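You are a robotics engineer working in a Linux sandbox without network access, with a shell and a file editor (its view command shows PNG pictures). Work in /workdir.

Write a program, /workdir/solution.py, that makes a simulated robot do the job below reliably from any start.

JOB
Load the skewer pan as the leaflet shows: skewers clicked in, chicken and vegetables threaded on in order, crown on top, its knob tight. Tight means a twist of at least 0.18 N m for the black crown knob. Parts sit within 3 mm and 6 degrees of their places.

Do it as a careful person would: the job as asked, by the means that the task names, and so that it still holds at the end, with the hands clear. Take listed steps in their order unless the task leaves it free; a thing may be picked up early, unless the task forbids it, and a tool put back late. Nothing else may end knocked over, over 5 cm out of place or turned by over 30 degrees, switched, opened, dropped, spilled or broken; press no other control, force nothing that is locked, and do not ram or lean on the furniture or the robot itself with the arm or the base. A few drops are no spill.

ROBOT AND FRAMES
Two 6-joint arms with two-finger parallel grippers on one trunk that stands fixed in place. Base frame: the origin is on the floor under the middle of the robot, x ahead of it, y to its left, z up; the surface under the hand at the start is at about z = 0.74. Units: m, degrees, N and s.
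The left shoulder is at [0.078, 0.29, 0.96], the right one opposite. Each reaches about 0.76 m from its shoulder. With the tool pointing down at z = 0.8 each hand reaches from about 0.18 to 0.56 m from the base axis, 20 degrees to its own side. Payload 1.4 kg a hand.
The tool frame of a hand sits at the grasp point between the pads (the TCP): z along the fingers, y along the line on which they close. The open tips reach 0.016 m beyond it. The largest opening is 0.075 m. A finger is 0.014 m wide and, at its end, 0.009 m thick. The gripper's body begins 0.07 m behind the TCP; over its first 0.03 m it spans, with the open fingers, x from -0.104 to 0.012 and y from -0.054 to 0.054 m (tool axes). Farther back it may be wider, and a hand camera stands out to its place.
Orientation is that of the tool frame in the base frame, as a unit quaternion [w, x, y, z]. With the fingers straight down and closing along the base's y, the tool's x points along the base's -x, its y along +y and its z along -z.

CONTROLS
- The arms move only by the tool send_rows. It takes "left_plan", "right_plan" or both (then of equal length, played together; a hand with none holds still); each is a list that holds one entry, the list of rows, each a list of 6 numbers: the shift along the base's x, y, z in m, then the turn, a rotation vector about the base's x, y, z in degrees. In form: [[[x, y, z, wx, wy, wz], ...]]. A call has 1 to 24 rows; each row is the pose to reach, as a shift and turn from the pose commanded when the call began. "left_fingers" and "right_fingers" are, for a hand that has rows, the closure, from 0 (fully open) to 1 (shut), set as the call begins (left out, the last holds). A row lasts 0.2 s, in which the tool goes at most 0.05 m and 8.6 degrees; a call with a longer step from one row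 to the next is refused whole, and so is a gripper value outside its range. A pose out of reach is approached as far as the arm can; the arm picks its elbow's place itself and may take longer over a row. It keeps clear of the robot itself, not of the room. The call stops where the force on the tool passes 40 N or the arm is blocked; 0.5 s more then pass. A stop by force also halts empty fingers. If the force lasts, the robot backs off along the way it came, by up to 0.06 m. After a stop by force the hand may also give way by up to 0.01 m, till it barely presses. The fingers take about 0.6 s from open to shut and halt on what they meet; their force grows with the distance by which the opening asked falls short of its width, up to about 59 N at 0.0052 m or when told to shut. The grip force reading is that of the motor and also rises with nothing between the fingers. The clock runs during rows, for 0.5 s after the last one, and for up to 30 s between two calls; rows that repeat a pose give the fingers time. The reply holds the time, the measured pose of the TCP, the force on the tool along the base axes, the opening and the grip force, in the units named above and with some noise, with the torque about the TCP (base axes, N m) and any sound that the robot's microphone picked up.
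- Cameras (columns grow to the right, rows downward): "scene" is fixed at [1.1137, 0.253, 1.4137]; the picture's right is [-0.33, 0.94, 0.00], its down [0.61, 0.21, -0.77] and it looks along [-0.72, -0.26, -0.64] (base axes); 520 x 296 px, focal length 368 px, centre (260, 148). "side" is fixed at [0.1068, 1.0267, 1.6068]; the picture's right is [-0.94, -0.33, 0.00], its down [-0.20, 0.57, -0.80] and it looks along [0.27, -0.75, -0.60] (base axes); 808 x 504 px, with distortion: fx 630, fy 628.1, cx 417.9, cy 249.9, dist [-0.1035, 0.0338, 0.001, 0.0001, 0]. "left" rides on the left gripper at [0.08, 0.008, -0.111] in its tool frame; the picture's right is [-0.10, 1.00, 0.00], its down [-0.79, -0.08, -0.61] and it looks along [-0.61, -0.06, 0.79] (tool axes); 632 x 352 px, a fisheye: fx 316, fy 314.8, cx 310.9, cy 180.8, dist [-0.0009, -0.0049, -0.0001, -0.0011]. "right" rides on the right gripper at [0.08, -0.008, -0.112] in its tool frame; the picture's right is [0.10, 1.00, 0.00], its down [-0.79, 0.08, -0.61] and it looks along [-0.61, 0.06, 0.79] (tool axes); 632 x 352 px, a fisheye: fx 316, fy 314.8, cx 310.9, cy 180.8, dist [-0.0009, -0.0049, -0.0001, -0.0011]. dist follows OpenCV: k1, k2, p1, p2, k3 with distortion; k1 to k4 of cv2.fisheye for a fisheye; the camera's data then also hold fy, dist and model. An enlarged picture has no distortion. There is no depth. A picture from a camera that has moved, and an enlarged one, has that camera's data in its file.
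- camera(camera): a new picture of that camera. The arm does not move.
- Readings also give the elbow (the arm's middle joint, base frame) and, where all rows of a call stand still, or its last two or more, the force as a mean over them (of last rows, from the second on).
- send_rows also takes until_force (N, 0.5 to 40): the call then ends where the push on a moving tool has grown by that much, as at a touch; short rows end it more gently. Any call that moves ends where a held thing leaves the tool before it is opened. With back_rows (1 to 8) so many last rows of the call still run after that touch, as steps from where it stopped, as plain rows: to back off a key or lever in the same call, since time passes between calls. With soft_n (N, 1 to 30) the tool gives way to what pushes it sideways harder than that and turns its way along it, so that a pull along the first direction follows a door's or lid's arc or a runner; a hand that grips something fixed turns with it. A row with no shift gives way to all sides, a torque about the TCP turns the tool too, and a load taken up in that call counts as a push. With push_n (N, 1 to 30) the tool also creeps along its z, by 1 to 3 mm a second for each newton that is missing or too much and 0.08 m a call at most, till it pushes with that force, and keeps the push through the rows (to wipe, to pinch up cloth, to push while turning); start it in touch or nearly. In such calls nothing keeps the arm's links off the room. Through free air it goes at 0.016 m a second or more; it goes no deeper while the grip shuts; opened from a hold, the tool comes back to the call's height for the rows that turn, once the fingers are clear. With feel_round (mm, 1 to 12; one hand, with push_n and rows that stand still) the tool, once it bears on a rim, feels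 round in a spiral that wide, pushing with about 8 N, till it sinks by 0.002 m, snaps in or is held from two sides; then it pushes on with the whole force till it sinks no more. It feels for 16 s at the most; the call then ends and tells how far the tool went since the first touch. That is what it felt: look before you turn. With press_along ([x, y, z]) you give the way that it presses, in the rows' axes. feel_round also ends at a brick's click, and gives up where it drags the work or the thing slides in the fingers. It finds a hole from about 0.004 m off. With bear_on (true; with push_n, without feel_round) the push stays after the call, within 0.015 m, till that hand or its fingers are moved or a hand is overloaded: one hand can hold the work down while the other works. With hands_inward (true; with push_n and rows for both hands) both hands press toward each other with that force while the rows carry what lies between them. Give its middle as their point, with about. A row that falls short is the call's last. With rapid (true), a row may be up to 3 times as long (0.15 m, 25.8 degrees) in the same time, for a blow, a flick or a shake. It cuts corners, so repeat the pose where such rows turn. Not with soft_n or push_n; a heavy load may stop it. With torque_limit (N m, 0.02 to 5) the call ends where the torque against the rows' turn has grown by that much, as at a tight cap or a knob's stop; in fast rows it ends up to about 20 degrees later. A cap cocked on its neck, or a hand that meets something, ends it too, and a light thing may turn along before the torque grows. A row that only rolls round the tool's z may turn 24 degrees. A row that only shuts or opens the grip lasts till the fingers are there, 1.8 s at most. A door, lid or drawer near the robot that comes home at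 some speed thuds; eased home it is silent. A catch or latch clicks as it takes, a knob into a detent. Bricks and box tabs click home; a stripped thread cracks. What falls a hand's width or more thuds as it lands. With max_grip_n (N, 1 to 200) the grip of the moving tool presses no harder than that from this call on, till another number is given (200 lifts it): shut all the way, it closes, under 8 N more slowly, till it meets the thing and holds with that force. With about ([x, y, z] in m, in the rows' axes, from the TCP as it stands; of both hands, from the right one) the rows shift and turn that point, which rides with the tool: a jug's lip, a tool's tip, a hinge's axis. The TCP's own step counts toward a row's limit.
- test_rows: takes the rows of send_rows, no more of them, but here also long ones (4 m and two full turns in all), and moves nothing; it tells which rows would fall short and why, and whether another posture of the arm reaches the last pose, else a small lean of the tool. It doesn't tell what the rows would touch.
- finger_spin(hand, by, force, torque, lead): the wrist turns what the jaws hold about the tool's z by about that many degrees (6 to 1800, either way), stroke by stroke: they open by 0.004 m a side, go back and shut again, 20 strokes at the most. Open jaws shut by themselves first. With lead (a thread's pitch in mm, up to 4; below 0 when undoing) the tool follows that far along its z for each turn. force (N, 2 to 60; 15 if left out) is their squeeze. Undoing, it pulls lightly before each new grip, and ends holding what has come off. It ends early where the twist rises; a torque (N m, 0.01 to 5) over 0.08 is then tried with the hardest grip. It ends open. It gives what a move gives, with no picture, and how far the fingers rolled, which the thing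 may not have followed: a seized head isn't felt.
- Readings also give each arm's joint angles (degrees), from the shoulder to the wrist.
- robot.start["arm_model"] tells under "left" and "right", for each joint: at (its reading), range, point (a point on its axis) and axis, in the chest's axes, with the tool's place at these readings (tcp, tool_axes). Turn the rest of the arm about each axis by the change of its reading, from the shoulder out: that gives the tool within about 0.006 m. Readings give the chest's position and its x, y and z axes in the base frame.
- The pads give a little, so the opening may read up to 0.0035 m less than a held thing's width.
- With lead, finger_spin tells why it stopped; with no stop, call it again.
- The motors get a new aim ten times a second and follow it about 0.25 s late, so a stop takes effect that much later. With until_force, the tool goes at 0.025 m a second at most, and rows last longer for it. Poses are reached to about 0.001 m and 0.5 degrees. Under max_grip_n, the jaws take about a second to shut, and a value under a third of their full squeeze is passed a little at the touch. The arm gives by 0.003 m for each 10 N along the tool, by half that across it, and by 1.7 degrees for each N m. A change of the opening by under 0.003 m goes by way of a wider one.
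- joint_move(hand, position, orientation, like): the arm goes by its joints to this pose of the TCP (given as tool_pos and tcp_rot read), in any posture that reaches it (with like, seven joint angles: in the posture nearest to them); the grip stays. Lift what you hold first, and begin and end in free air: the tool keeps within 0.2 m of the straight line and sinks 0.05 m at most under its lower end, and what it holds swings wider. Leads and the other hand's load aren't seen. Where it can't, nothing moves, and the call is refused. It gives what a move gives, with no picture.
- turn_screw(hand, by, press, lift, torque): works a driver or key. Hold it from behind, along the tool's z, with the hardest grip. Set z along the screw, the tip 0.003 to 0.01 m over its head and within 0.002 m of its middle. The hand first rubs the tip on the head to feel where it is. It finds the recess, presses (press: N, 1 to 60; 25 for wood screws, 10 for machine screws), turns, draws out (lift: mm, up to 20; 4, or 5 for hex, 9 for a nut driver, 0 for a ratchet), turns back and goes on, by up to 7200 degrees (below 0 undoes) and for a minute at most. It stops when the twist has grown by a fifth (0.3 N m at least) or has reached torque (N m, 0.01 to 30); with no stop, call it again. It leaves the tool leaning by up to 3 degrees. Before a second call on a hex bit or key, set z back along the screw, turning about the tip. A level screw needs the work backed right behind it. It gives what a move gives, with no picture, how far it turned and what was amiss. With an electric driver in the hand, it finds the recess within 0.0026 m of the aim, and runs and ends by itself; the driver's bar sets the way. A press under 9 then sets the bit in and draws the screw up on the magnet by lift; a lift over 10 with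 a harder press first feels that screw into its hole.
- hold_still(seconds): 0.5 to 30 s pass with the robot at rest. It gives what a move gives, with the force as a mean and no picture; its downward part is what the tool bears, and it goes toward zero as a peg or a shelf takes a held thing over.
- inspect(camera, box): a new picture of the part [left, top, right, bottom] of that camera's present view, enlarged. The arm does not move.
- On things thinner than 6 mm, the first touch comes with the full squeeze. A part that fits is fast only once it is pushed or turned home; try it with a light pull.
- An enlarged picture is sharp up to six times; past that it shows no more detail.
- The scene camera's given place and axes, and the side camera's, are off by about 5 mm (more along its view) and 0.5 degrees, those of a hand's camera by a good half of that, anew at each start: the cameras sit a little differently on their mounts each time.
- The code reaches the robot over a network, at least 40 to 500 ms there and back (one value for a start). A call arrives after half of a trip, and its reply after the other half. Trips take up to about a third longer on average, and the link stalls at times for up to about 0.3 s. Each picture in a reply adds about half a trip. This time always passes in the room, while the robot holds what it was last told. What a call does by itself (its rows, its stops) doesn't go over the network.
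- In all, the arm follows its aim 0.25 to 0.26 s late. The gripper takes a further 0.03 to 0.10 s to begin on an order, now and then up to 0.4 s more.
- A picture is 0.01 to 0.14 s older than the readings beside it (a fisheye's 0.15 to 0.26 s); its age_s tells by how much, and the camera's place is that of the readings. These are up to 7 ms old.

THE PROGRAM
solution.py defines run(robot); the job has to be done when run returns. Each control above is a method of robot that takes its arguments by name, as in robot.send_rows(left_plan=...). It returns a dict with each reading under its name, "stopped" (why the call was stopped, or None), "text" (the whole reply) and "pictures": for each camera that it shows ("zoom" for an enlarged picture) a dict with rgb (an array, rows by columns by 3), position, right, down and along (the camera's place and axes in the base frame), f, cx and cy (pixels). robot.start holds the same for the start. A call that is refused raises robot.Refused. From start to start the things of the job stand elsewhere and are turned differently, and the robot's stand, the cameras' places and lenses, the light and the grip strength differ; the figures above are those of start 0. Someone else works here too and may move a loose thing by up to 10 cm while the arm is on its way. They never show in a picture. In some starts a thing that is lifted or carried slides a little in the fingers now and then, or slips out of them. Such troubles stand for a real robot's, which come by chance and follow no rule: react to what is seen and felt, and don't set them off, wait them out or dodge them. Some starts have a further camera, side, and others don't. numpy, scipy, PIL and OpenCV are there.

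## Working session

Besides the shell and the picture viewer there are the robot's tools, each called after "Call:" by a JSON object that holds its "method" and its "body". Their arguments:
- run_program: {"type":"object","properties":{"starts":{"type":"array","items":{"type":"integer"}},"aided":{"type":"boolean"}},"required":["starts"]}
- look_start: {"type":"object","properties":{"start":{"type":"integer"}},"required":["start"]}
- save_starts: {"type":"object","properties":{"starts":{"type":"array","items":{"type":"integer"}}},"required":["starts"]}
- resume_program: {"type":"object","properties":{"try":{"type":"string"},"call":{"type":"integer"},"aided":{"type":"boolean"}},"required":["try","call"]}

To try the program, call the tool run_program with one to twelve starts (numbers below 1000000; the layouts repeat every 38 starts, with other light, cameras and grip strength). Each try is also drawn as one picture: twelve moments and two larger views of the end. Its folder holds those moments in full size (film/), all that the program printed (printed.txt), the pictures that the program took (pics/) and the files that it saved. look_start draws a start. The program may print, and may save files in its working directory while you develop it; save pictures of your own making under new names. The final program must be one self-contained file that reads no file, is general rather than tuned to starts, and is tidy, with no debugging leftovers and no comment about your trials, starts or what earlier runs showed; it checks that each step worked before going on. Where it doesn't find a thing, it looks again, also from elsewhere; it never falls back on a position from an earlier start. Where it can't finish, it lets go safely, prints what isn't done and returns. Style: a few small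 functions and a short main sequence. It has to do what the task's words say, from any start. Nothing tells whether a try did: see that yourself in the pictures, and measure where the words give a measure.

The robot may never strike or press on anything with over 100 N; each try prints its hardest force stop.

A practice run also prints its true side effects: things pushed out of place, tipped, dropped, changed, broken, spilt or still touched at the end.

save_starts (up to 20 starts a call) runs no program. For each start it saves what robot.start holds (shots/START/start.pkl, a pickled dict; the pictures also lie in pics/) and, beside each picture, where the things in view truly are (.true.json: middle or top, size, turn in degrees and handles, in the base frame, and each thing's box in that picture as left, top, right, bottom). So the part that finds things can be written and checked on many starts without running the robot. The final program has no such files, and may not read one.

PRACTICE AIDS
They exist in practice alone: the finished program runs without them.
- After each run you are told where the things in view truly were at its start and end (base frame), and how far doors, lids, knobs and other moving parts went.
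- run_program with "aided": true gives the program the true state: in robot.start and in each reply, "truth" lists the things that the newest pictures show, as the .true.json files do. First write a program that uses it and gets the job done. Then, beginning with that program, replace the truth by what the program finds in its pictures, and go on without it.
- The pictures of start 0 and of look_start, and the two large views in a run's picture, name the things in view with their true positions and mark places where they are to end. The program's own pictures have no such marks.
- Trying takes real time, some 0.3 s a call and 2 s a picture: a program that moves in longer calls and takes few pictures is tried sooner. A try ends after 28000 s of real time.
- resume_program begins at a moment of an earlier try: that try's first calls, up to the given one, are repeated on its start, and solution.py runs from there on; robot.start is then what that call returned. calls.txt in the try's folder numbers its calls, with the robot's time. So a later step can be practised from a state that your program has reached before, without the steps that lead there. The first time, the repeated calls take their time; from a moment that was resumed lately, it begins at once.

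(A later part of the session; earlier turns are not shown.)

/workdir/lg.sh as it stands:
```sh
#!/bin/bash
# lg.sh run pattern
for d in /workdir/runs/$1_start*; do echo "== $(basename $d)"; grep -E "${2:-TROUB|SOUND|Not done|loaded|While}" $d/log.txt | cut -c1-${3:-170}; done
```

```bash
cd /workdir && cat src/g_plan.py src/h_move.py
```

```text
# ---------------------------------------------------------------- planning

BEAM = (0.155, 0.79, 0.87)
EASY_REACH = 0.46
LEANS = (10, 15, 20, 5, 25, 0, 30, 35, -10, 40, 45, -20, 50)


class Job:
    """The arms and what is known of the table."""

    def __init__(self, robot):
        self.right, self.left = Arm(robot, "right"), Arm(robot, "left")
        self.parts, self.stacks, self.mounted, self.surveys = [], [-1, -1, -1], [], 0
        self.places = []

    def pan(self):
        return np.r_[self.right.state[15:17], TABLE], spin(self.right.state[17])

    def pan_shape(self, eye):
        return pan_shape(eye, self.stacks, "crown" in self.mounted)

    def socket(self, index):
        pos, rot = self.pan()
        return pos + rot @ SOCKETS[index] + UP * SOCKET_TOP

    def next_seat(self, index):
        return self.socket(index) + UP * (COLLAR + PIECE * self.stacks[index])

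    def loose(self, *kinds):
        return [part for part in self.parts if part.kind in kinds]

    def on_table(self, points):
        """Which of the points lie between places where parts have been seen."""
        return Delaunay(self.places).find_simplex(points[..., :2]) >= 0

    def off_board(self, points):
        """How far the points are outside the board's edge."""
        for board in self.loose("board"):
            beyond = np.abs((points - board.pos) @ board.rot)[..., :2] - BOARD[:2]
            return length(np.maximum(beyond, 0)) + np.minimum(beyond.max(-1), 0)
        return np.ones(points.shape[:-1])

    def columns(self, without=None):
        """Rows of x, y, top and radius: upright cylinders that enclose everything but the one part or stack."""
        pos, rot = self.pan()
        columns = [(pos + UP * RIM, 0.1)] + [(pos + rot @ [reach, 0, RIM], 0.019) for reach in (0.11, 0.13, 0.15)]
        columns += [(pos + UP * STUD_TOP, 0.006)] * (without != "post")
        columns += [(arm.base + UP * 1.05, 0.06) for arm in (self.left, self.right)]
        for index, count in enumerate(self.stacks):
            columns.append((self.socket(index) + UP * SKEWER * (count >= 0), 0.006))
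            if count > 0 and index != without:
                columns.append((self.socket(index) + UP * (COLLAR + PIECE * count), 0.025))
        columns += [column for part in self.parts if part is not without for column in part.columns()]
        return np.array([[*top, radius] for top, radius in columns])


@lru_cache
def hand_points(gap):
    """Points on the fingers, the body, the motor and the camera, in the tool frame."""
    points = []
    for z in np.linspace(-0.06, 0.016, 9):
        width = np.interp(z, [-0.052, -0.04, -0.02, 0, 0.016], [0.1, 0.07, 0.04, 0.02, 0.007])
        for y in gap / 2, gap / 2 + np.interp(z, [-0.06, 0, 0.016], [0.026, 0.011, 0.007]):
            points += [(x, side * y, z) for x in np.linspace(-width, 0.007, int(width / 0.009) + 2) for side in (-1, 1)]
    body = np.mgrid[-0.104:0.01:15j, -0.042:0.042:11j, -0.087:-0.067:2j].reshape(3, -1).T
    motor = [ring(np.array([-0.044, 0, z]), 0.032, 12)[:, 0] for z in (-0.11, -0.14, -0.17)]
    stalk = line([-0.01, 0, -0.114], [0.08, 0, -0.114], 11)[:, 0]
    camera = np.mgrid[0.074:0.104:4j, -0.022:0.022:6j, -0.138:-0.106:2j].reshape(3, -1).T
    return np.vstack([points, body, *motor, stalk, camera])


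def clearance(pos, rot, gap, columns):
    """How far the hand stays from the cylinders, from the robot's beam and, but for the fingertips, from the table."""
    local = hand_points(gap)
    x, y, z = (local @ rot.T + pos).T
    near = columns[length(columns[:, :2] - pos[:2]) < 0.19 + columns[:, 3]].T[..., None]
    gaps = [np.maximum(np.hypot(x - near[0], y - near[1]) - near[3], z - near[2]).ravel(),
            np.max([x - BEAM[0], BEAM[1] - z, z - BEAM[2]], 0), z[local[:, 2] < -0.03] - TABLE - 0.008]
    return np.concatenate(gaps).min()


def grasp_point(part, rot):
    """Where the TCP takes hold of a part; of a skewer so far down that the camera still sees its foot."""
    depth = np.interp(lean_of(rot), [20, 30, 40], [0.053, 0.06, 0.075])
    height = {"skewer": SKEWER - depth, "crown": 0.016, "knob": 0.0185}.get(part.kind, 0.0135)
    return part.pos + part.rot[:, 2] * height - 0.008 * rot[:, 2]


def opening_for(part):
    return min(2 * part.size()[0] + 0.024, OPENING)


def approach(arm, part, rot):
    """The poses on the way to a part: to look at it, above it, and at it."""
    grasp, top = grasp_point(part, rot), part.pos[2] + part.size()[1]
    return [viewpoint(arm, part.pos + UP * 0.02, rot, top + 0.06, 18), (at_height(grasp, top + 0.03), rot), (grasp, rot)]


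def taking(job, arm, part):
    """A leg is a function that gives for an attitude the poses to reach and the room that they leave."""
    def leg(rot):
        poses = approach(arm, part, rot)
        return poses, min(clearance(*pose, opening_for(part), columns) for pose in poses[::2])

    columns = job.columns(without=part)
    return leg


def putting(job, part, seat, top, without=None):
    """The leg that brings a part down on a seat, with the TCP coming from the height top."""
    def leg(rot):
        pos = grasp_point(Part(part.kind, seat), rot)
        turned = [swung(seat, pos + UP * 0.02, rot, angle) for angle in (-30, 30) if part.kind == "knob"]
        return [(at_height(pos, top), rot), (pos, rot)] + turned, clearance(pos, rot, opening_for(part) - 0.008, columns)

    columns = job.columns(without)
    return leg


def best_heading(arm, point, lean, leg):
    """Of the attitudes with this lean in which a leg is within reach, the roomiest; and its rating."""
    rated = []
    for swerve in range(-105, 106, 15):
        rot = attitude(bearing(point - arm.base) + swerve, lean)
        poses, room = leg(rot)
        rated.append((min(room, 0.015) - 0.00003 * abs(swerve), swerve, rot, poses))
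    for rating, _, rot, poses in sorted(rated, reverse=True):
        postures = list(takewhile(lambda q: q is not None, (arm.solve(*pose, arm.middle) for pose in poses if rating > 0)))
        if len(postures) == len(poses):
            return rot, rating * np.interp(min(q[2] for q in postures), [34, 48], [0.3, 1])
    return None, 0.0


def plan(arm, *stages, leans=LEANS):
    """For each stage, a point and a leg, an attitude; all lean alike, so that a part stays level. None if in vain."""
    best, attitudes = 0.001, None
    for lean in leans:
        found = []
        for point, leg in stages:
            if best < 0.011 and all(rating > best for _, rating in found):
                found.append(best_heading(arm, point, lean, leg))
        if found and min(rating for _, rating in found) > best:
            best, attitudes = min(rating for _, rating in found) + 0.002, [rot for rot, _ in found]
    return attitudes


def room_at(points, columns):
    """How far each point is from the nearest cylinder, seen from above."""
    return (length(points[..., None, :2] - columns[:, :2]) - columns[:, 3]).min(-1, initial=1.0)


def free_spots(job, part, goal, avoid=np.zeros((0, 4))):
    """Some places near a goal where the part can be laid flat."""
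    grid = np.mgrid[BEAM[0] + 0.05:0.7:0.01, -0.5:0.5:0.01, TABLE:1].reshape(3, -1).T
    radius = 0.07 if part.kind == "crown" else 0.025
    room = room_at(grid, np.vstack([job.columns(part), avoid])) - radius
    usable, spots = (room > 0.02) & (np.abs(job.off_board(grid)) > radius + 0.012) & job.on_table(grid), []
    for spot in grid[usable][np.argsort((length(grid - goal) - 2 * np.minimum(room, 0.05))[usable])]:
        if len(spots) < 8 and all(length(spot - other) > 0.04 for other in spots):
            spots.append(spot + UP * BOARD[2] * (job.off_board(spot) < 0))
    return spots


def pan_track(job, shift):
    """Cylinders that cover the ground which the pan and its handle sweep."""
    return np.vstack([job.columns()[:4] + [*shift[:2] * share, 0, 0] for share in np.linspace(0.2, 1, 5)])


def pan_shift(job):
    """The best way to draw the pan towards the right arm, and the small parts that lie in that way."""
    pos, small = job.pan()[0], job.loose("knob", *FOOD)
    fixed = np.array([[*top, radius] for part in job.loose("block", "crown") for top, radius in part.columns()]).reshape(-1, 4)
    options = [(length((pos - job.right.base) * FLAT) - EASY_REACH - 0.02, 0, ORIGIN, [])]
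    for angle in bearing(job.right.base - pos) + np.arange(-75, 76, 7.5):
        for shift in np.outer(np.arange(0.02, 0.22, 0.01), towards(angle)):
            track = pan_track(job, shift)
            room = np.minimum(room_at(track, fixed), job.off_board(track[:, :3])) - track[:, 3]
            if room.min() < 0.008 or not job.on_table(pos + shift + 0.05 * unit(shift)):
                break
            blockers = [part for part in small if room_at(part.pos, track) < part.size()[0] + 0.012]
            left = max(length((pos + shift - job.right.base) * FLAT) - EASY_REACH, 0)
            options.append((left + 0.012 * len(blockers) + 0.05 * length(shift), len(options), shift, blockers))
    return min(options)[2:]


# ---------------------------------------------------------------- handling

HANDOVER = np.array([0.33, 0.02, TABLE])
SQUEEZE = {"skewer": 200, "crown": 40, "knob": 30}


def raised(arm, pos, rot, height):
    """Joint angles high above a pose, clear of the robot and leaning more if the reach requires it."""
    out = (pos - arm.base) * FLAT
    pos = at_height(arm.base + unit(out) * max(length(out), 0.25), max(height, pos[2]))
    for more in range(0, 70, 4):
        lean = turn(np.cross(unit(out), UP) * np.radians(more))
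        q = arm.solve(pos - unit(out) * 0.0004 * more, lean @ rot, arm.middle, margin=0.0)
        if q is not None:
            return q
    raise Trouble("the %s arm does not reach over %s" % (arm.side, np.round(pos, 2)))


def travel(arm, pos, rot):
    """Go to a pose over the top of everything on the table."""
    height = 1.0 if arm.held and arm.held.kind == "skewer" else 0.97
    end = arm.solve(pos, rot, arm.middle, margin=0.0)
    if end is None:
        raise Trouble("the %s arm does not reach %s" % (arm.side, np.round(pos, 2)))
    arm.swing(raised(arm, *arm.pose(), height), raised(arm, pos, rot, height), end)


def park(arm):
    outward = np.sign(arm.base[1]) * (50 if arm.side == "left" else 20)
    pos = arm.base + 0.28 * towards(outward) + UP
    if length(arm.pose()[0] - pos) > 0.03:
        travel(arm, pos, attitude(outward, 0))


def behind_beam(arm, point):
    eye = arm.camera(arm.state, arm.links() - arm.state[:6])[0]
    return any(np.interp(z, [point[2], eye[2]], [point[0] - 0.012, eye[0]]) < BEAM[0] for z in BEAM[1:])


def take(job, arm, part, rot):
    """Look at a part, grasp it, lift it and make sure that it has come along."""
    def update(radius, shift, tilt):
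        if not behind_beam(arm, part.pos + UP * PIECE) and not measure(arm.look(part.pos + UP * 0.018, radius), part, shift, tilt):
            raise Trouble("the %s is not where it was" % part.kind)

    park(job.left if arm is job.right else job.right)
    arm.opening = opening_for(part)
    travel(arm, *approach(arm, part, rot)[0])
    update(0.07 if part.kind == "crown" else 0.055, 0.007, 15 if part.kind in FOOD else 1)
    arm.go(*approach(arm, part, rot)[1])
    for _ in range(3):
        arm.go(grasp_point(part, rot), rot, step=0.025)
        update(0.07 if part.kind == "crown" else 0.045, 0.003, 2)
        trace_arm(arm, "grasp", grasp_point(part, rot), rot)
        if length(arm.pose()[0] - grasp_point(part, rot)) < 0.004:
            break
    arm.grip(0, max_grip_n=SQUEEZE.get(part.kind, 20))
    if not grips(arm, part):
        arm.grip(opening_for(part))
        raise Trouble("the fingers have missed the %s" % part.kind)
    pos, axes = arm.pose()
    middle = (grasp_point(part, axes) - pos) @ axes
    arm.held = Part(part.kind, (part.pos - pos) @ axes - middle * [0, 1, 0], axes.T @ part.rot)
    arm.held.support, arm.origin = 0.7, (part.pos, rot)
    job.parts.remove(part)
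    arm.go(pos + UP * 0.035, rot, step=0.012)
    trace_arm(arm, "lifted")


def grips(arm, part):
    """Whether the opening is that of fingers which hold the part."""
    return max(2 * part.size()[0] - 0.009, 0.002) < arm.gap < 2 * part.size()[0] + 0.006


def holding(arm, pos, rot):
    """The pose of the tool that gives the held part this position with the tool turned so."""
    return pos - rot @ arm.held.pos, rot


def upright(job, arm, rot):
    """The nearest attitude in which the held part stands upright, the crown with its eyelets over the skewers."""
    rot = turn(np.cross(rot @ arm.held.rot[:, 2], UP)) @ rot
    twist = bearing(job.pan()[1][:, 0]) - bearing(rot @ arm.held.rot[:, 0])
    return spin((twist + 60) % 120 - 60) @ rot if arm.held.kind == "crown" else rot


def offset(arm, seat):
    pos, rot = arm.pose()
    return pos + rot @ arm.held.pos - seat


def check(job, arm, close=True):
    """See the held part and the pan in one picture."""
    view = arm.look(offset(arm, -UP * 0.005), 0.07 if arm.held.kind == "crown" else 0.05) if close else arm.look()
    measure_held(arm, view)
    if not sight_pan(job, arm, view, 0.0003 if close else 0.002) and not close:
        raise Trouble("the pan is not where it was")


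def slip_on(job, seat, rot, entry, depth, tolerance, home=lambda rot: True):
    """Line the held part up over seat() and lower it; it meets its counterpart at entry, and is in after depth.

    home(rot) then makes it fast and tells whether that worked. Returns the attitude of the tool.
    """
    arm = job.right
    travel(arm, *holding(arm, seat() + UP * (entry + 0.03), rot))
    check(job, arm, close=False)
    for aside in np.outer([0, 0.001, -0.001, 0, 0.002, -0.002], rot[:, 0] * FLAT):
        for count, height in enumerate([0.014] + [0.007] * 4):
            rot = upright(job, arm, rot)
            arm.go(*holding(arm, seat() + aside + UP * (entry + height), rot), step=0.012)
            check(job, arm)
            trace_hold(arm, seat() + UP * entry)
            if count and length(offset(arm, seat() + aside) * FLAT) < tolerance:
                break
        arm.go(*holding(arm, seat() + aside + UP * (entry - depth), rot), step=0.004, free=False)
        check(job, arm)
        trace_hold(arm, seat() + UP * entry)
        if offset(arm, seat())[2] < entry - depth / 2 and length(offset(arm, seat()) * FLAT) < 0.0035 and home(rot):
            return rot
        arm.go(*holding(arm, offset(arm, -UP * (depth + 0.012)), rot), step=0.012)
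    raise Trouble("the %s does not go on" % arm.held.kind)


def press(arm, seat, rot, force):
    arm.follow(arm.straight(*holding(arm, seat, rot))[-1:] * 2, push=force, free=False)


def let_go(arm):
    """Ease off and open the fingers where they are."""
    arm.follow([arm.links()], free=False)
    arm.grip(min(arm.gap + 0.016, OPENING))
    arm.held = None


def rise(arm, height):
    """Go straight up, as far towards that height as the arm reaches."""
    pos, rot = arm.pose()
    for z in np.arange(height, pos[2], -0.01):
        if arm.solve(at_height(pos, z), rot, margin=0.0) is not None:
            return arm.go(at_height(pos, z), rot, step=0.025)


def set_down(job, arm, spot, rot):
    """Put the held part down on a spot."""
    held = arm.held
    sag = held.size()[0] * length((rot @ held.rot[:, 2]) * FLAT)
    travel(arm, *holding(arm, spot + UP * 0.05, rot))
    arm.go(*holding(arm, spot + UP * sag, rot), step=0.015, free=False)
    part = Part(held.kind, at_height(offset(arm, ORIGIN), spot[2]), spin(bearing(arm.pose()[1] @ held.rot[:, 0])))
    let_go(arm)
    job.parts.append(part)
    rise(arm, TABLE + 0.08)


def put_aside(job, arm):
    """Lay the held part back where it came from, or on a free spot if the pan is there now."""
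    spot, rot = arm.origin
    if room_at(spot, job.columns()[:4]) > max(radius for _, radius in arm.held.columns()):
        return set_down(job, arm, spot, rot)
    for spot in free_spots(job, arm.held, HANDOVER):
        rot, _ = best_heading(arm, spot, lean_of(arm.origin[1]), putting(job, arm.held, spot, TABLE + 0.08))
        if rot is not None:
            return set_down(job, arm, spot, rot)
    raise Trouble("there is no room to put the %s down" % arm.held.kind)


def shift_part(job, part, spots):
    """Carry a part to one of these spots with whichever hand can; tells whether one could."""
    for spot in spots:
        for arm in sorted([job.left, job.right], key=lambda arm: length(arm.base - part.pos)):
            attitudes = plan(arm, (part.pos, taking(job, arm, part)), (spot, putting(job, part, spot, TABLE + 0.08, part)))
            if attitudes:
                trace_plan("pass " + arm.side + str(spot), attitudes)
                take(job, arm, part, attitudes[0])
                set_down(job, arm, spot, attitudes[1])
                return True
    return False
```

```bash
cd /workdir && cat src/i_survey.py src/j_steps.py src/dbg.py
```

```text
# ---------------------------------------------------------------- surveying

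# Places of the left hand (x, y), its heading and its lean; the right hand's are mirrored.
OVERLOOKS = [(0.48, 0.28, -110, -25), (0.42, 0.08, -110, -20), (0.32, 0.2, -100, -25), (0.36, 0.42, -90, -25),
             (0.48, 0.12, 90, -25)]


def overlooks(job, arm):
    """Take the camera over its half of the table, from other places in each survey, and yield the views."""
    side = np.sign(arm.base[1])
    for x, y, heading, lean in OVERLOOKS:
        pos = np.array([x, side * y, 1.05]) + 0.05 * min(job.surveys - 1, 1) * towards(110.0 * job.surveys)
        arm.swing(raised(arm, *arm.pose(), 1.0), raised(arm, pos, attitude(side * heading, lean), 1.05))
        yield overview(arm)


def overview(arm):
    view = arm.look()
    if arm.held:
        hide_held(arm, view)
    return view


def calibrate(job, arm):
    """Learn from several views of the pan where the hand and its camera truly are; returns these views."""
    arm.cov[:15, :15] += 0.2 * arm.first_cov[:15, :15]
    middle, views, seen = np.r_[arm.state[15:17], TABLE], [], False
    for swerve, lean, height in (0, 10, 1.02), (-45, 0, 1.0), (-15, 30, 1.02), (45, 0, 1.0), (15, 20, 1.08), (0, 15, 1.0):
        poses = (viewpoint(arm, middle + UP * 0.03, attitude(bearing(middle - arm.base) + swerve, lean + more), height)
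                 for more in range(0, 50, 5))
        postures = (arm.solve(pos, rot, arm.middle) for pos, rot in poses if length((pos - arm.base) * FLAT) > 0.2)
        q = next((q for q in postures if q is not None), None)
        if q is not None:
            arm.swing(q)
            view = overview(arm)
            if arm is job.right and not views and (found := spot_pan(job, view, middle)):
                arm.expect_pan(*found, 0.04)
            seen = (arm is job.left or views or found) and sight_pan(job, arm, view)
            views += [view] if seen else []
    if len(views) < 2 or not seen:
        raise Trouble("the %s hand has lost sight of the pan" % arm.side)
    return views


def find_pan(job):
    """Search for the pan, calibrate the right arm by it and tell by the handle which socket is which."""
    job.surveys += 1
    park(job.left)
    found = next(filter(None, (spot_pan(job, view) for view in overlooks(job, job.right))), None)
    if found is None:
        raise Trouble("the pan is not found")
    job.right.expect_pan(*found, 0.04)
    views, (pos, rot) = calibrate(job, job.right), job.pan()
    votes = [sum(locate(view, handle_shape, pos, rot @ spin(third), [0.002] * 3 + [0.1, 0.1, 1])[2] for view in views)
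             for third in (0, 120, 240)]
    trace_arm(job.right, "votes %s" % np.round(votes, 1))
    job.right.state[17] += 120 * np.argmax(np.add(votes, [max(job.stacks) >= 0, 0, 0]))


def scan(job, arm):
    for view in overlooks(job, arm):
        for index, count in enumerate(job.stacks):
            if count > 0:
                view.hide(np.vstack([ring(job.socket(index) + UP * z, 0.028, 12)[:, 0] for z in (0, 0.005 + PIECE * count)]))
        spot_food(job, arm, view)
        for kind in HARDWARE:
            if kind not in job.mounted:
                spot_hardware(job, arm, view, kind)
        spot_skewers(job, arm, view)


def count_piece(job, index):
    """Look whether the next piece is on a skewer, and count it if so."""
    piece, seat = Part(LAYERS[job.stacks[index]][index], job.next_seat(index)), job.next_seat(index)
    view = job.right.look(seat + UP * 0.015, 0.045)
    seen = measure(view, piece, 0.002, 2) and piece.support > 0.45 and length(piece.pos - seat) < 0.005
    trace_arm(job.right, "seated %s %.2f %s" % (seen, piece.support, (piece.pos - seat) * 1000))
    job.stacks[index] += int(seen)
    return seen


def survey(job):
    """Find the pan, free the hands and find all the loose parts anew."""
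    find_pan(job)
    if job.right.held and job.right.held.kind == "skewer":
        return
    if 0 <= min(job.stacks) < len(LAYERS) and not job.right.held:
        count_piece(job, np.argmin(job.stacks))
    for arm in job.right, job.left:
        if arm.held:
            put_aside(job, arm)
    if "knob" in job.mounted:
        return
    job.parts = job.loose("board")
    park(job.left)
    scan(job, job.right)
    if sum(job.stacks) < 12:
        park(job.right)
        job.left.expect_pan(*job.pan(), 0.002)
        travel(job.left, job.left.base + [0.25, -0.15, 1.04], attitude(-35, 10))
        calibrate(job, job.left)
        scan(job, job.left)
    job.places += [job.pan()[0][:2]] + [part.pos[:2] for part in job.parts]
    trace_parts(job)


# ---------------------------------------------------------------- the steps of the leaflet

LAYERS = [("courgette", "squash", "chicken"), ("chicken", "carrot", "courgette"),
          ("carrot", "courgette", "squash"), ("squash", "chicken", "carrot")]

TIGHT = 0.26


def draw_pan(job):
    """Draw the pan by its post towards the right arm, if it stands far off and there is room."""
    arm, (shift, blockers) = job.right, pan_shift(job)
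    if arm.held or job.mounted or length(shift) == 0:
        return
    for part in blockers:
        if not shift_part(job, part, free_spots(job, part, part.pos, pan_track(job, shift))):
            return
    post, columns = job.pan()[0] + UP * 0.11, job.columns("post")

    def leg(rot):
        poses = [(pos + step, rot) for pos in (post, post + UP * 0.08) for step in (ORIGIN, shift)]
        return poses, clearance(post, rot, 0.036, columns)

    rot = (plan(arm, (post, leg)) or [None])[0]
    if rot is None:
        raise Trouble("the pan is out of reach")
    trace_plan("drag" + str(shift * 1000), [rot])
    park(job.left)
    arm.opening = 0.036
    travel(arm, post + UP * 0.08, rot)
    if not sight_pan(job, arm, arm.look(), 0.002):
        raise Trouble("the pan is not where it was")
    post = job.pan()[0] + UP * 0.11
    arm.go(post, rot, step=0.025)
    arm.grip(0, max_grip_n=40)
    for _ in range(2):
        arm.go(post + shift + (post + shift - arm.pose()[0]) * (_ > 0), rot, step=0.012, free=False)
        trace_arm(arm, "drag", post + shift, rot)
    let_go(arm)
    arm.expect_pan(arm.pose()[0], job.pan()[1], 0.01)
    rise(arm, TABLE + 0.2)
    calibrate(job, arm)


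def route(job, part, seat, leg):
    """The attitude in which the right hand can take the part and then bring it to the seat, or None."""
    arm, first = job.right, taking(job, job.right, part)

    def both(rot):
        twist = job.right.state[17] - bearing(part.rot[:, 0])
        swerve = bearing(-rot[:, 0]) + twist - bearing(seat - arm.base)
        (poses, room), (more, space) = first(rot), leg(spin(twist - 120 * round(swerve / 120)) @ rot)
        return poses + more, min(room, space)

    stages = [(part.pos, both)] if part.kind == "crown" else [(part.pos, first), (seat, leg)]
    return (plan(arm, *stages, leans=LEANS[:-2]) or [None])[0] if part.tilt() < 9 else None


def fetch(job, kind, seat, top, without=None):
    """Get a part of this kind into the right hand; returns the attitude in which to bring it to the seat."""
    arm = job.right
    for _ in range(5):
        leg = putting(job, Part(kind, seat), seat, top, without)
        if arm.held:
            rot, _ = best_heading(arm, seat, lean_of(arm.origin[1]), lambda rot: leg(upright(job, arm, rot)))
            if rot is not None:
                trace_plan("deliver", [upright(job, arm, rot)])
                return upright(job, arm, rot)
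            if kind == "skewer":
                raise Trouble("the skewer cannot be brought to its socket")
            put_aside(job, arm)
        parts = sorted(job.loose(kind), key=lambda part: length(part.pos - arm.base))
        part, rot = next(((part, rot) for part in parts if (rot := route(job, part, seat, leg)) is not None), (None, None))
        if part:
            trace_plan(kind, [rot])
            take(job, arm, part, rot)
        elif kind == "skewer" or not any(shift_part(job, part, handovers(job, part, seat, leg)) for part in parts):
            break
    raise Trouble("no %s is found within reach" % kind)


def handovers(job, part, seat, leg):
    """The free spots from which the right hand could bring the part to the seat."""
    others = copy(job)
    others.parts = [other for other in job.parts if other is not part]
    return (spot for spot in free_spots(job, part, HANDOVER) if route(others, Part(part.kind, spot), seat, leg) is not None)


def click_in(job, index):
    def click(rot):
        for force in 3, 6, 10, 14:
            if "snap" not in arm.heard:
                press(arm, seat(), rot, force)
        return "snap" in arm.heard

    arm, seat = job.right, lambda: job.socket(index)
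    rot = fetch(job, "skewer", seat(), TABLE + 0.175)
    arm.heard = ""
    slip_on(job, seat, rot, SPIGOT, 0.012, 0.0013, click)
    job.stacks[index] = 0
    let_go(arm)
    rise(arm, TABLE + 0.185)


def thread(job, index):
    arm, seat = job.right, lambda: job.next_seat(index)
    kind, entry = LAYERS[job.stacks[index]][index], SKEWER - COLLAR - PIECE * job.stacks[index]
    rot = fetch(job, kind, seat() + UP * (entry - 0.04), TABLE + 0.195, index)
    rot = slip_on(job, seat, rot, entry, 0.024, 0.002)
    columns, height = job.columns(index), entry - 0.024
    while height > 0.006 and clearance(*holding(arm, seat() + UP * (height - 0.003), rot), 0.066, columns) > 0.003:
        height -= 0.003
    trace_arm(arm, "drop %.3f" % height)
    arm.go(*holding(arm, seat() + UP * height, rot), step=0.012, free=False)
    let_go(arm)
    if not count_piece(job, index):
        raise Trouble("the %s is not seen in its place" % kind)
    rise(arm, TABLE + 0.185)


def put_crown(job):
    def settle(rot):
        press(arm, seat(), rot, 2)
        check(job, arm)
        trace_hold(arm, seat())
        return offset(arm, seat())[2] < 0.003

    arm, seat = job.right, lambda: job.pan()[0] + UP * SHOULDER
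    rot = fetch(job, "crown", seat(), TABLE + 0.205)
    slip_on(job, seat, rot, STUD_TOP - SHOULDER, 0.016, 0.0012, settle)
    job.mounted.append("crown")
    let_go(arm)
    rise(arm, TABLE + 0.2)


def arc(arm, axis, pos, rot, first, last):
    """Joint angles that swing a pose about the vertical through a point; None if they are out of reach."""
    path = [arm.middle]
    for angle in np.linspace(first, last, int(abs(last - first) / 7) + 2):
        path.append(arm.solve(*swung(axis, pos, rot, angle), path[-1], margin=2.0))
        if path[-1] is None:
            return None
    return path[1:]


def start_knob(job):
    """Set the knob on the stud and turn it until its thread holds against a light pull."""
    def catch(rot):
        press(arm, seat() + UP * THREAD, rot, 2)
        trace_hold(arm, seat())
        pos = holding(arm, seat() + UP * THREAD, rot)[0]
        path = next(filter(None, (arc(arm, seat(), pos, rot, 0, -angle) for angle in (60, 45, 30))), [arm.links()])
        arm.follow(path, push=2.0, free=False)
        low = arm.pose()[0][2]
        trace_hold(arm, seat())
        arm.follow(arm.straight(arm.pose()[0] + UP * 0.009, arm.pose()[1], 0.004), free=False)
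        trace_hold(arm, seat())
        return arm.pose()[0][2] < low + 0.004

    arm, seat = job.right, lambda: job.pan()[0] + UP * (SHOULDER + HUB)
    rot = fetch(job, "knob", seat(), TABLE + 0.21)
    slip_on(job, seat, spin(30) @ rot, STUD_TOP - SHOULDER - HUB, 0.005, 0.001, catch)
    job.mounted.append("knob")
    let_go(arm)
    rise(arm, TABLE + 0.21)


def knob_height(job, view):
    """How far the knob on the stud is above the crown."""
    seat = job.pan()[0] + UP * (SHOULDER + HUB)
    fits = [locate(view, knob_shape, seat + UP * 0.003, spin(angle), [0.0002, 0.0002, 0.004, 0.1, 0.1, 8])
            for angle in (0, 20, 40)]
    pos, rot, support = max(fits, key=lambda found: found[2])
    trace("knob", view, knob_shape, pos, rot, support)
    if support < 0.4:
        raise Trouble("the knob is not seen on the stud")
    return pos[2] - seat[2]


def turn_knob(arm, path):
    """Grip the knob, turn it along a path a little at a time and let go; tells whether it has resisted enough."""
    arm.grip(0, max_grip_n=SQUEEZE["knob"])
    if not grips(arm, Part("knob", ORIGIN)):
        raise Trouble("the fingers have missed the knob")
    twists = []
    for first in range(1, len(path), 3):
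        arm.follow(path[first:first + 3], push=1.0, free=False)
        axis = arm.pose()[1][:, 2]
        twist = (-axis @ arm.reply[arm.side + "_torque"] - arm.friction[5] * STIFFNESS[5]) / -axis[2]
        twists.append(twist)
        if twist > TIGHT:
            break
    trace_arm(arm, "stroke %s %s" % (np.array(twists) * 100, arm.friction * 100))
    let_go(arm)
    return twist > TIGHT


def tighten(job):
    """Turn the knob down, stroke by stroke, until it sits on the crown and is tight."""
    def stroke(first, last, height):
        seat = job.pan()[0] + UP * (SHOULDER + HUB + height)
        return arc(arm, seat, grasp_point(Part("knob", seat), rot), rot, first, last)

    arm, height, tight = job.right, THREAD, False
    heading = bearing(job.pan()[0] - arm.base)
    for half, lean in product((90, 60, 30), range(0, 55, 5)):
        rot = attitude(heading, lean)
        if stroke(half, -half, 0.03) and stroke(half, -half, 0):
            break
    else:
        raise Trouble("the knob is out of reach")
    trace_plan("tighten %d" % half, [rot])
    arm.opening = 0.05
    travel(arm, *arm.pose(stroke(half, half, 0.03)[0]))
    for _ in range(1500 // half):
        view = arm.look(job.pan()[0] + UP * 0.16, 0.08)
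        if not sight_pan(job, arm, view, 0.002):
            raise Trouble("the pan is not where it was")
        height = max(knob_height(job, view), 0)
        trace_arm(arm, "knob height %.1f pan %.1f" % (height * 1000, arm.state[17]))
        if tight and height < 0.0015:
            job.mounted.append("tight")
            return rise(arm, TABLE + 0.22)
        arm.go(*arm.pose(stroke(half, half, height)[0]), step=0.012, free=False)
        tight = turn_knob(arm, stroke(half, -half, height))
        arm.follow(stroke(bearing(-arm.pose()[1][:, 0] @ spin(heading)), half, height), free=False)
    raise Trouble("the knob does not get tight")


# ---------------------------------------------------------------- main sequence

def steps_left(job):
    """The steps that are still to do, in the leaflet's order: a name, a function and its further arguments."""
    steps = [("skewer %d" % (index + 1), click_in, index) for index in range(3) if job.stacks[index] < 0]
    steps += [("%s on skewer %d" % (kind, index + 1), thread, index) for layer, kinds in enumerate(LAYERS)
              for index, kind in enumerate(kinds) if job.stacks[index] <= layer]
    return steps + [step for step in (("crown", put_crown), ("knob", start_knob), ("tight", tighten))
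                    if step[0] not in job.mounted]


def withdraw(job):
    """Take the hands up, open unless they carry something."""
    for arm in job.left, job.right:
        if not (arm.held and grips(arm, arm.held)) and arm.opening == 0:
            let_go(arm)
        rise(arm, TABLE + 0.22)


def take_stock(job):
    withdraw(job)
    survey(job)
    draw_pan(job)


def clear_hands(job):
    for action in withdraw, lambda job: [put_aside(job, arm) for arm in (job.left, job.right) if arm.held], lambda job: [park(arm) for arm in (job.left, job.right)]:
        try:
            action(job)
        except (Trouble, job.right.robot.Refused) as trouble:
            print("While clearing the hands:", trouble)


def run(robot):
    robot = Spy(robot)
    job, setbacks = Job(robot), 0
    while steps_left(job) and setbacks < 5:
        try:
            take_stock(job)
            for name, step, *arguments in steps_left(job):
                print("STEP", name, job.right.reply["clock"])
                step(job, *arguments)
                setbacks = 0
        except (Trouble, robot.Refused) as trouble:
            print("TROUBLE Looking again, as", trouble)
            setbacks += 1
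    clear_hands(job)
    print("Not done: " + ", ".join(step[0] for step in steps_left(job)) if steps_left(job) else "The pan is loaded.")

# ---- dev only
import pickle,os
np.set_printoptions(suppress=True,linewidth=220,precision=1,floatmode='fixed')
_N=[0]
def overlay(view,shape,pos,rot,im=None,col=(0,255,0)):
    sc=2 if view.fisheye is not None else 1
    if im is None:
        im=cv2.resize(view.rgb[:,:,::-1],None,fx=sc,fy=sc,interpolation=cv2.INTER_CUBIC)
        m=cv2.resize(view.clear,None,fx=sc,fy=sc,interpolation=cv2.INTER_NEAREST)<.5;im[m]=(im[m]*[1,.75,.75]).astype(np.uint8)
    px=view.pixels(shape((view.pos-pos)@rot)[:,0]@rot.T+pos)
    for u,v in np.clip((px+.5)*sc-.5,-99,1999): cv2.circle(im,(int(u*16),int(v*16)),18,col,-1,cv2.LINE_AA,4)
    return im
def trace(tag,view,shape,pos,rot,support):
    _N[0]+=1;im=overlay(view,shape,pos,rot);cv2.putText(im,'%d %s %.2f'%(_N[0],tag,support),(5,25),0,.8,(0,255,255),2)
    cv2.imwrite(OUT+'t%03d_%s.jpg'%(_N[0],tag),im,[cv2.IMWRITE_JPEG_QUALITY,85])
    print('  [%d]'%_N[0],tag,'%.2f'%support,pos*1000,np.degrees(turn_of(rot)))
OUT=''
def show(A,tag='',p=None,R=None):
    r=A.reply;h=A.side;a,b=A.pose()
    print(tag,'t',r['clock'],*(['err',(a-p)*1000] if p is not None else ['p',a*1000]),*([np.degrees(turn_of(b@R.T))] if R is not None else []),'F',r[h+'_wrist_force'],'gap',A.gap,sounds(r))
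def sounds(r): return [l for l in r['text'].split('\n') if l.strip() and not l.startswith(('left_','right_','clock','chest','truth','taken','stops so far','left joints','right joints')) and 'cx and cy' not in l and 'picture' not in l and 'pics/' not in l]
def things(r,name): return [t for t in r.get('truth',[]) if name in t['name']]
def pan_truth(r):
    pan=things(r,'pan')[0];y=np.radians(pan['yaw']);return np.array([*(np.array(pan['centre'][:2])-0.0335*np.array([np.cos(y),np.sin(y)])),0.74]),pan['yaw']
LOG=[]
class Spy:
    n=0
    def __init__(s,robot): s.r=robot;s.start=robot.start;s.Refused=robot.Refused;s.last=robot.start;Spy.me=s
    def __getattr__(s,k):
        f=getattr(s.r,k)
        def g(**kw):
            r=f(**kw);Spy.n+=1
            if r.get('truth'): s.last=r;TRUE.update({(t['name'],round(t['centre'][0],2),round(t['centre'][1],2)):t for t in r['truth']})
            if sounds(r): print('   SOUND',Spy.n,sounds(r))
            return r
        return g
_look=Arm.look
def _look2(s,*a,**k):
    v=_look(s,*a,**k);v.n=Spy.n;LOG.append(dict(n=Spy.n,zoom=bool(a),side=s.side,pos=v.pos,axes=v.axes,tool=s.pose(),gap=s.gap,q=s.links(),state=s.state.copy(),cov=s.cov.copy(),truth=Spy.me.last.get('truth')))
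    pickle.dump(LOG,open(OUT+'views.pkl','wb'));return v
Arm.look=_look2
def trace_arm(A,tag,p=None,R=None): show(A,'  '+tag,p,R)
def trace_hold(A,seat):
    p,r=A.pose();print('  hold t',A.reply['clock'],'off',offset(A,seat)*1000,'tilt',(r@A.held.rot[:,2])[:2]*57.3,'in hand',A.held.pos*1000,'F',A.reply[A.side+'_wrist_force'],'gap',A.gap)
def true_parts(robot):
    """Parts from the start's truth (aided experiments)."""
    T=robot.start['truth'];out=[]
    for t in T:
        c=np.array(t['centre']);k=t['name'].split()[0]
        if k in FOOD: out.append(Part(k,c-UP*.011))
        if 'crown' in t['name']: out.append(Part('crown',at_height(c-.0155*towards(t['yaw']+90),TABLE),spin(t['yaw'])))
    sk=[np.array(t['centre']) for t in T if 'steel' in t['name']]
    a,b=sorted(sk,key=lambda p:-p[1])[:2];out.append(Part('block',at_height(b,TABLE),spin(bearing(a-b)-90)))
    out+=[Part('skewer',at_height(p,TABLE+BLOCK_TOP)) for p in (a,b,2*b-a)]
    return out
def calib(job,A,robot):
    robot.camera(camera='scene');c,yaw=pan_truth(robot.last)
    A.state[15:]=[*c[:2],yaw];A.cov[15:,15:]=np.diag([.01,.01,3])**2
    rad=bearing(c-A.base)
    for h,l,z in ((0,10,1.0),(-45,0,.97),(-15,30,1.0),(45,0,.97),(15,20,1.08)):
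        for more in range(0,40,5):
            p,r=viewpoint(A,c+UP*.03,attitude(rad+h,l+more),z);q=A.solve(p,r,A.middle)
            if q is not None and length((p-A.base)*FLAT)>.17: A.swing(q);ok=sight_pan(job, A, A.look());break
    print(ok,A.state[:6],A.state[6:12]*1000,np.degrees(A.state[12:15]),(A.state[15:17]-c[:2])*1000,A.state[17]-yaw)
def lh(r): return (round(np.degrees(np.arcsin(-r[2,0]))),round(bearing(-r[:,0]))) if r is not None else None
def trace_plan(tag,rots): print('plan',tag,[lh(r) for r in rots])
def trace_peaks(ch,shape,best): print('  peaks',getattr(getattr(shape,'__self__',0),'kind','pan'),[(np.round(ch.points[c][:2],2).tolist(),round(float(best[c]),2)) for c in ch.peaks(best,.15,3)])
def trace_tint(t,odds): print('  tint',t*100,{k[:3]:round(float(v),1) for k,v in odds.items()})
def trace_parts(job):
    T=list(TRUE.values());out=[]
    for p in job.parts:
        d=[length((np.array(t['centre'])-p.pos)*FLAT) for t in T if p.kind in t['name']]
        out.append('%s %.2f t%d %s'%(p.kind[:4],p.support,p.tilt(),'%d'%(min(d)*1000) if d else np.round(p.pos[:2]*1000)))
    print('PARTS',len(out),out)
    pickle.dump(dict(parts=[(p.kind,p.pos,p.rot,p.support) for p in job.parts],states=(job.left.state,job.right.state)),open(OUT+'survey%d.pkl'%job.surveys,'wb'))
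TRUE={}
_print=print
def print(*a):
    with open(OUT+'log.txt','a') as f: _print(*a,file=f)
```

```bash
cd /workdir && ./lg.sh 029 "TROUB|Not done|loaded|While" 130; ls runs/029_start5 | head -20; ls runs/029_start5/film
```

```text
== 029_start1
TROUBLE Looking again, as the right arm does not reach [ 0.5 -0.1  0.9]
TROUBLE Looking again, as the skewer cannot be brought to its socket
TROUBLE Looking again, as the skewer cannot be brought to its socket
TROUBLE Looking again, as the right arm was stopped: stopped in row 19 (right hand): the held thing left the tool; the commanded p
TROUBLE Looking again, as no skewer is found within reach
TROUBLE Looking again, as no skewer is found within reach
TROUBLE Looking again, as no skewer is found within reach
TROUBLE Looking again, as no skewer is found within reach
TROUBLE Looking again, as no skewer is found within reach
Not done: skewer 3, courgette on skewer 1, squash on skewer 2, chicken on skewer 3, chicken on skewer 1, carrot on skewer 2, courg
== 029_start10
TROUBLE Looking again, as the right arm does not reach [0.3 0.3 0.8]
TROUBLE Looking again, as the right arm does not reach [0.3 0.3 0.8]
The pan is loaded.
== 029_start11
TROUBLE Looking again, as the fingers have missed the chicken
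TROUBLE Looking again, as the right arm was stopped: stopped in row 3 (right hand): the force on the tool passed its limit at 40 N
TROUBLE Looking again, as the chicken is not seen in its place
TROUBLE Looking again, as no chicken is found within reach
TROUBLE Looking again, as no chicken is found within reach
TROUBLE Looking again, as no chicken is found within reach
TROUBLE Looking again, as no chicken is found within reach
Not done: chicken on skewer 2, carrot on skewer 3, crown, knob, tight
== 029_start12
TROUBLE Looking again, as the fingers have missed the courgette
TROUBLE Looking again, as the chicken is not where it was
TROUBLE Looking again, as the courgette does not go on
TROUBLE Looking again, as the right hand has lost sight of the pan
TROUBLE Looking again, as the right arm does not reach [0.6 0.1 0.8]
TROUBLE Looking again, as the right arm does not reach [0.6 0.1 0.8]
TROUBLE Looking again, as the right arm does not reach [0.6 0.1 0.8]
While clearing the hands: the right arm does not reach [0.6 0.1 0.8]
Not done: courgette on skewer 3, carrot on skewer 1, courgette on skewer 2, squash on skewer 3, squash on skewer 1, chicken on ske
== 029_start13
TROUBLE Looking again, as the fingers have missed the squash
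TROUBLE Looking again, as the fingers have missed the squash
TROUBLE Looking again, as the fingers have missed the squash
TROUBLE Looking again, as the fingers have missed the squash
TROUBLE Looking again, as the fingers have missed the squash
Not done: squash on skewer 2, chicken on skewer 3, chicken on skewer 1, carrot on skewer 2, courgette on skewer 3, carrot on skewe
== 029_start3
TROUBLE Looking again, as the skewer is not seen in the fingers
TROUBLE Looking again, as the right arm does not reach [ 0.5 -0.1  0.9]
TROUBLE Looking again, as the skewer cannot be brought to its socket
TROUBLE Looking again, as the skewer cannot be brought to its socket
TROUBLE Looking again, as the skewer cannot be brought to its socket
Not done: skewer 2, skewer 3, courgette on skewer 1, squash on skewer 2, chicken on skewer 3, chicken on skewer 1, carrot on skewe
== 029_start4
TROUBLE Looking again, as the right arm was stopped: stopped in row 1 (right hand): the held thing left the tool; the commanded po
TROUBLE Looking again, as the right hand has lost sight of the pan
TROUBLE Looking again, as the right arm was stopped: stopped in row 4 (right hand): the held thing left the tool; the commanded po
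TROUBLE Looking again, as the right arm was stopped: stopped in row 1 (right hand): the held thing left the tool; the commanded po
TROUBLE Looking again, as the squash is not seen in its place
Not done: squash on skewer 2, chicken on skewer 3, chicken on skewer 1, carrot on skewer 2, courgette on skewer 3, carrot on skewe
== 029_start5
TROUBLE Looking again, as the pan is not where it was
The pan is loaded.
== 029_start6
TROUBLE Looking again, as the chicken is not seen in its place
TROUBLE Looking again, as the chicken is not where it was
TROUBLE Looking again, as the left arm was stopped: stopped in row 1 (left hand): the held thing left the tool; the commanded pose
TROUBLE Looking again, as the chicken is not seen in the fingers
TROUBLE Looking again, as the right arm does not reach [ 0.6 -0.2  0.9]
TROUBLE Looking again, as the right arm does not reach [ 0.5 -0.1  1.0]
TROUBLE Looking again, as the right arm does not reach [ 0.5 -0.1  1.0]
TROUBLE Looking again, as the right arm does not reach [ 0.5 -0.1  1.0]
TROUBLE Looking again, as the right arm does not reach [ 0.5 -0.1  1.0]
While clearing the hands: the right arm does not reach [ 0.5 -0.1  1.0]
Not done: carrot on skewer 2, courgette on skewer 3, carrot on skewer 1, courgette on skewer 2, squash on skewer 3, squash on skew
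== 029_start7
TROUBLE Looking again, as the carrot is not seen in its place
TROUBLE Looking again, as the right arm does not reach [ 0.6 -0.2  0.9]
TROUBLE Looking again, as the right arm does not reach [ 0.6 -0.2  0.9]
TROUBLE Looking again, as the right arm does not reach [ 0.6 -0.2  0.9]
TROUBLE Looking again, as the right arm does not reach [ 0.6 -0.2  1.0]
TROUBLE Looking again, as the right arm does not reach [ 0.6 -0.2  0.9]
Not done: knob, tight
== 029_start8
TROUBLE Looking again, as the right arm does not reach [0.5 0.1 0.8]
TROUBLE Looking again, as the right arm does not reach [0.5 0.1 0.8]
TROUBLE Looking again, as the right arm does not reach [0.5 0.1 0.8]
TROUBLE Looking again, as the right arm does not reach [0.5 0.1 0.8]
TROUBLE Looking again, as the right arm does not reach [0.5 0.1 0.8]
While clearing the hands: the right arm does not reach [0.5 0.1 0.8]
Not done: carrot on skewer 2, courgette on skewer 3, carrot on skewer 1, courgette on skewer 2, squash on skewer 3, squash on skew
== 029_start9
TROUBLE Looking again, as the chicken does not go on
TROUBLE Looking again, as the chicken does not go on
TROUBLE Looking again, as the carrot is not where it was
TROUBLE Looking again, as the right arm was stopped: stopped in row 5 (right hand): the held thing left the tool; the commanded po
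TROUBLE Looking again, as the right arm does not reach [ 0.6 -0.3  0.9]
TROUBLE Looking again, as the left hand has lost sight of the pan
TROUBLE Looking again, as the right arm does not reach [ 0.6 -0.3  1.0]
TROUBLE Looking again, as the left hand has lost sight of the pan
Not done: courgette on skewer 2, squash on skewer 3, squash on skewer 1, chicken on skewer 2, carrot on skewer 3, crown, knob, tig
calls.txt
film
film.png
log.txt
pics
printed.txt
solution.py
survey1.pkl
survey2.pkl
t001_spot.jpg
t002_spot.jpg
t003_pan.jpg
t004_pan.jpg
t005_pan.jpg
t006_pan.jpg
t007_pan.jpg
t008_pan.jpg
t009_chicken.jpg
t010_face.jpg
t011_crown.jpg
00_0s.png
01_60s.png
02_113s.png
03_165s.png
04_276s.png
05_439s.png
06_681s.png
07_891s.png
08_1100s.png
09_1289s.png
10_1588s.png
11_1868s.png
```

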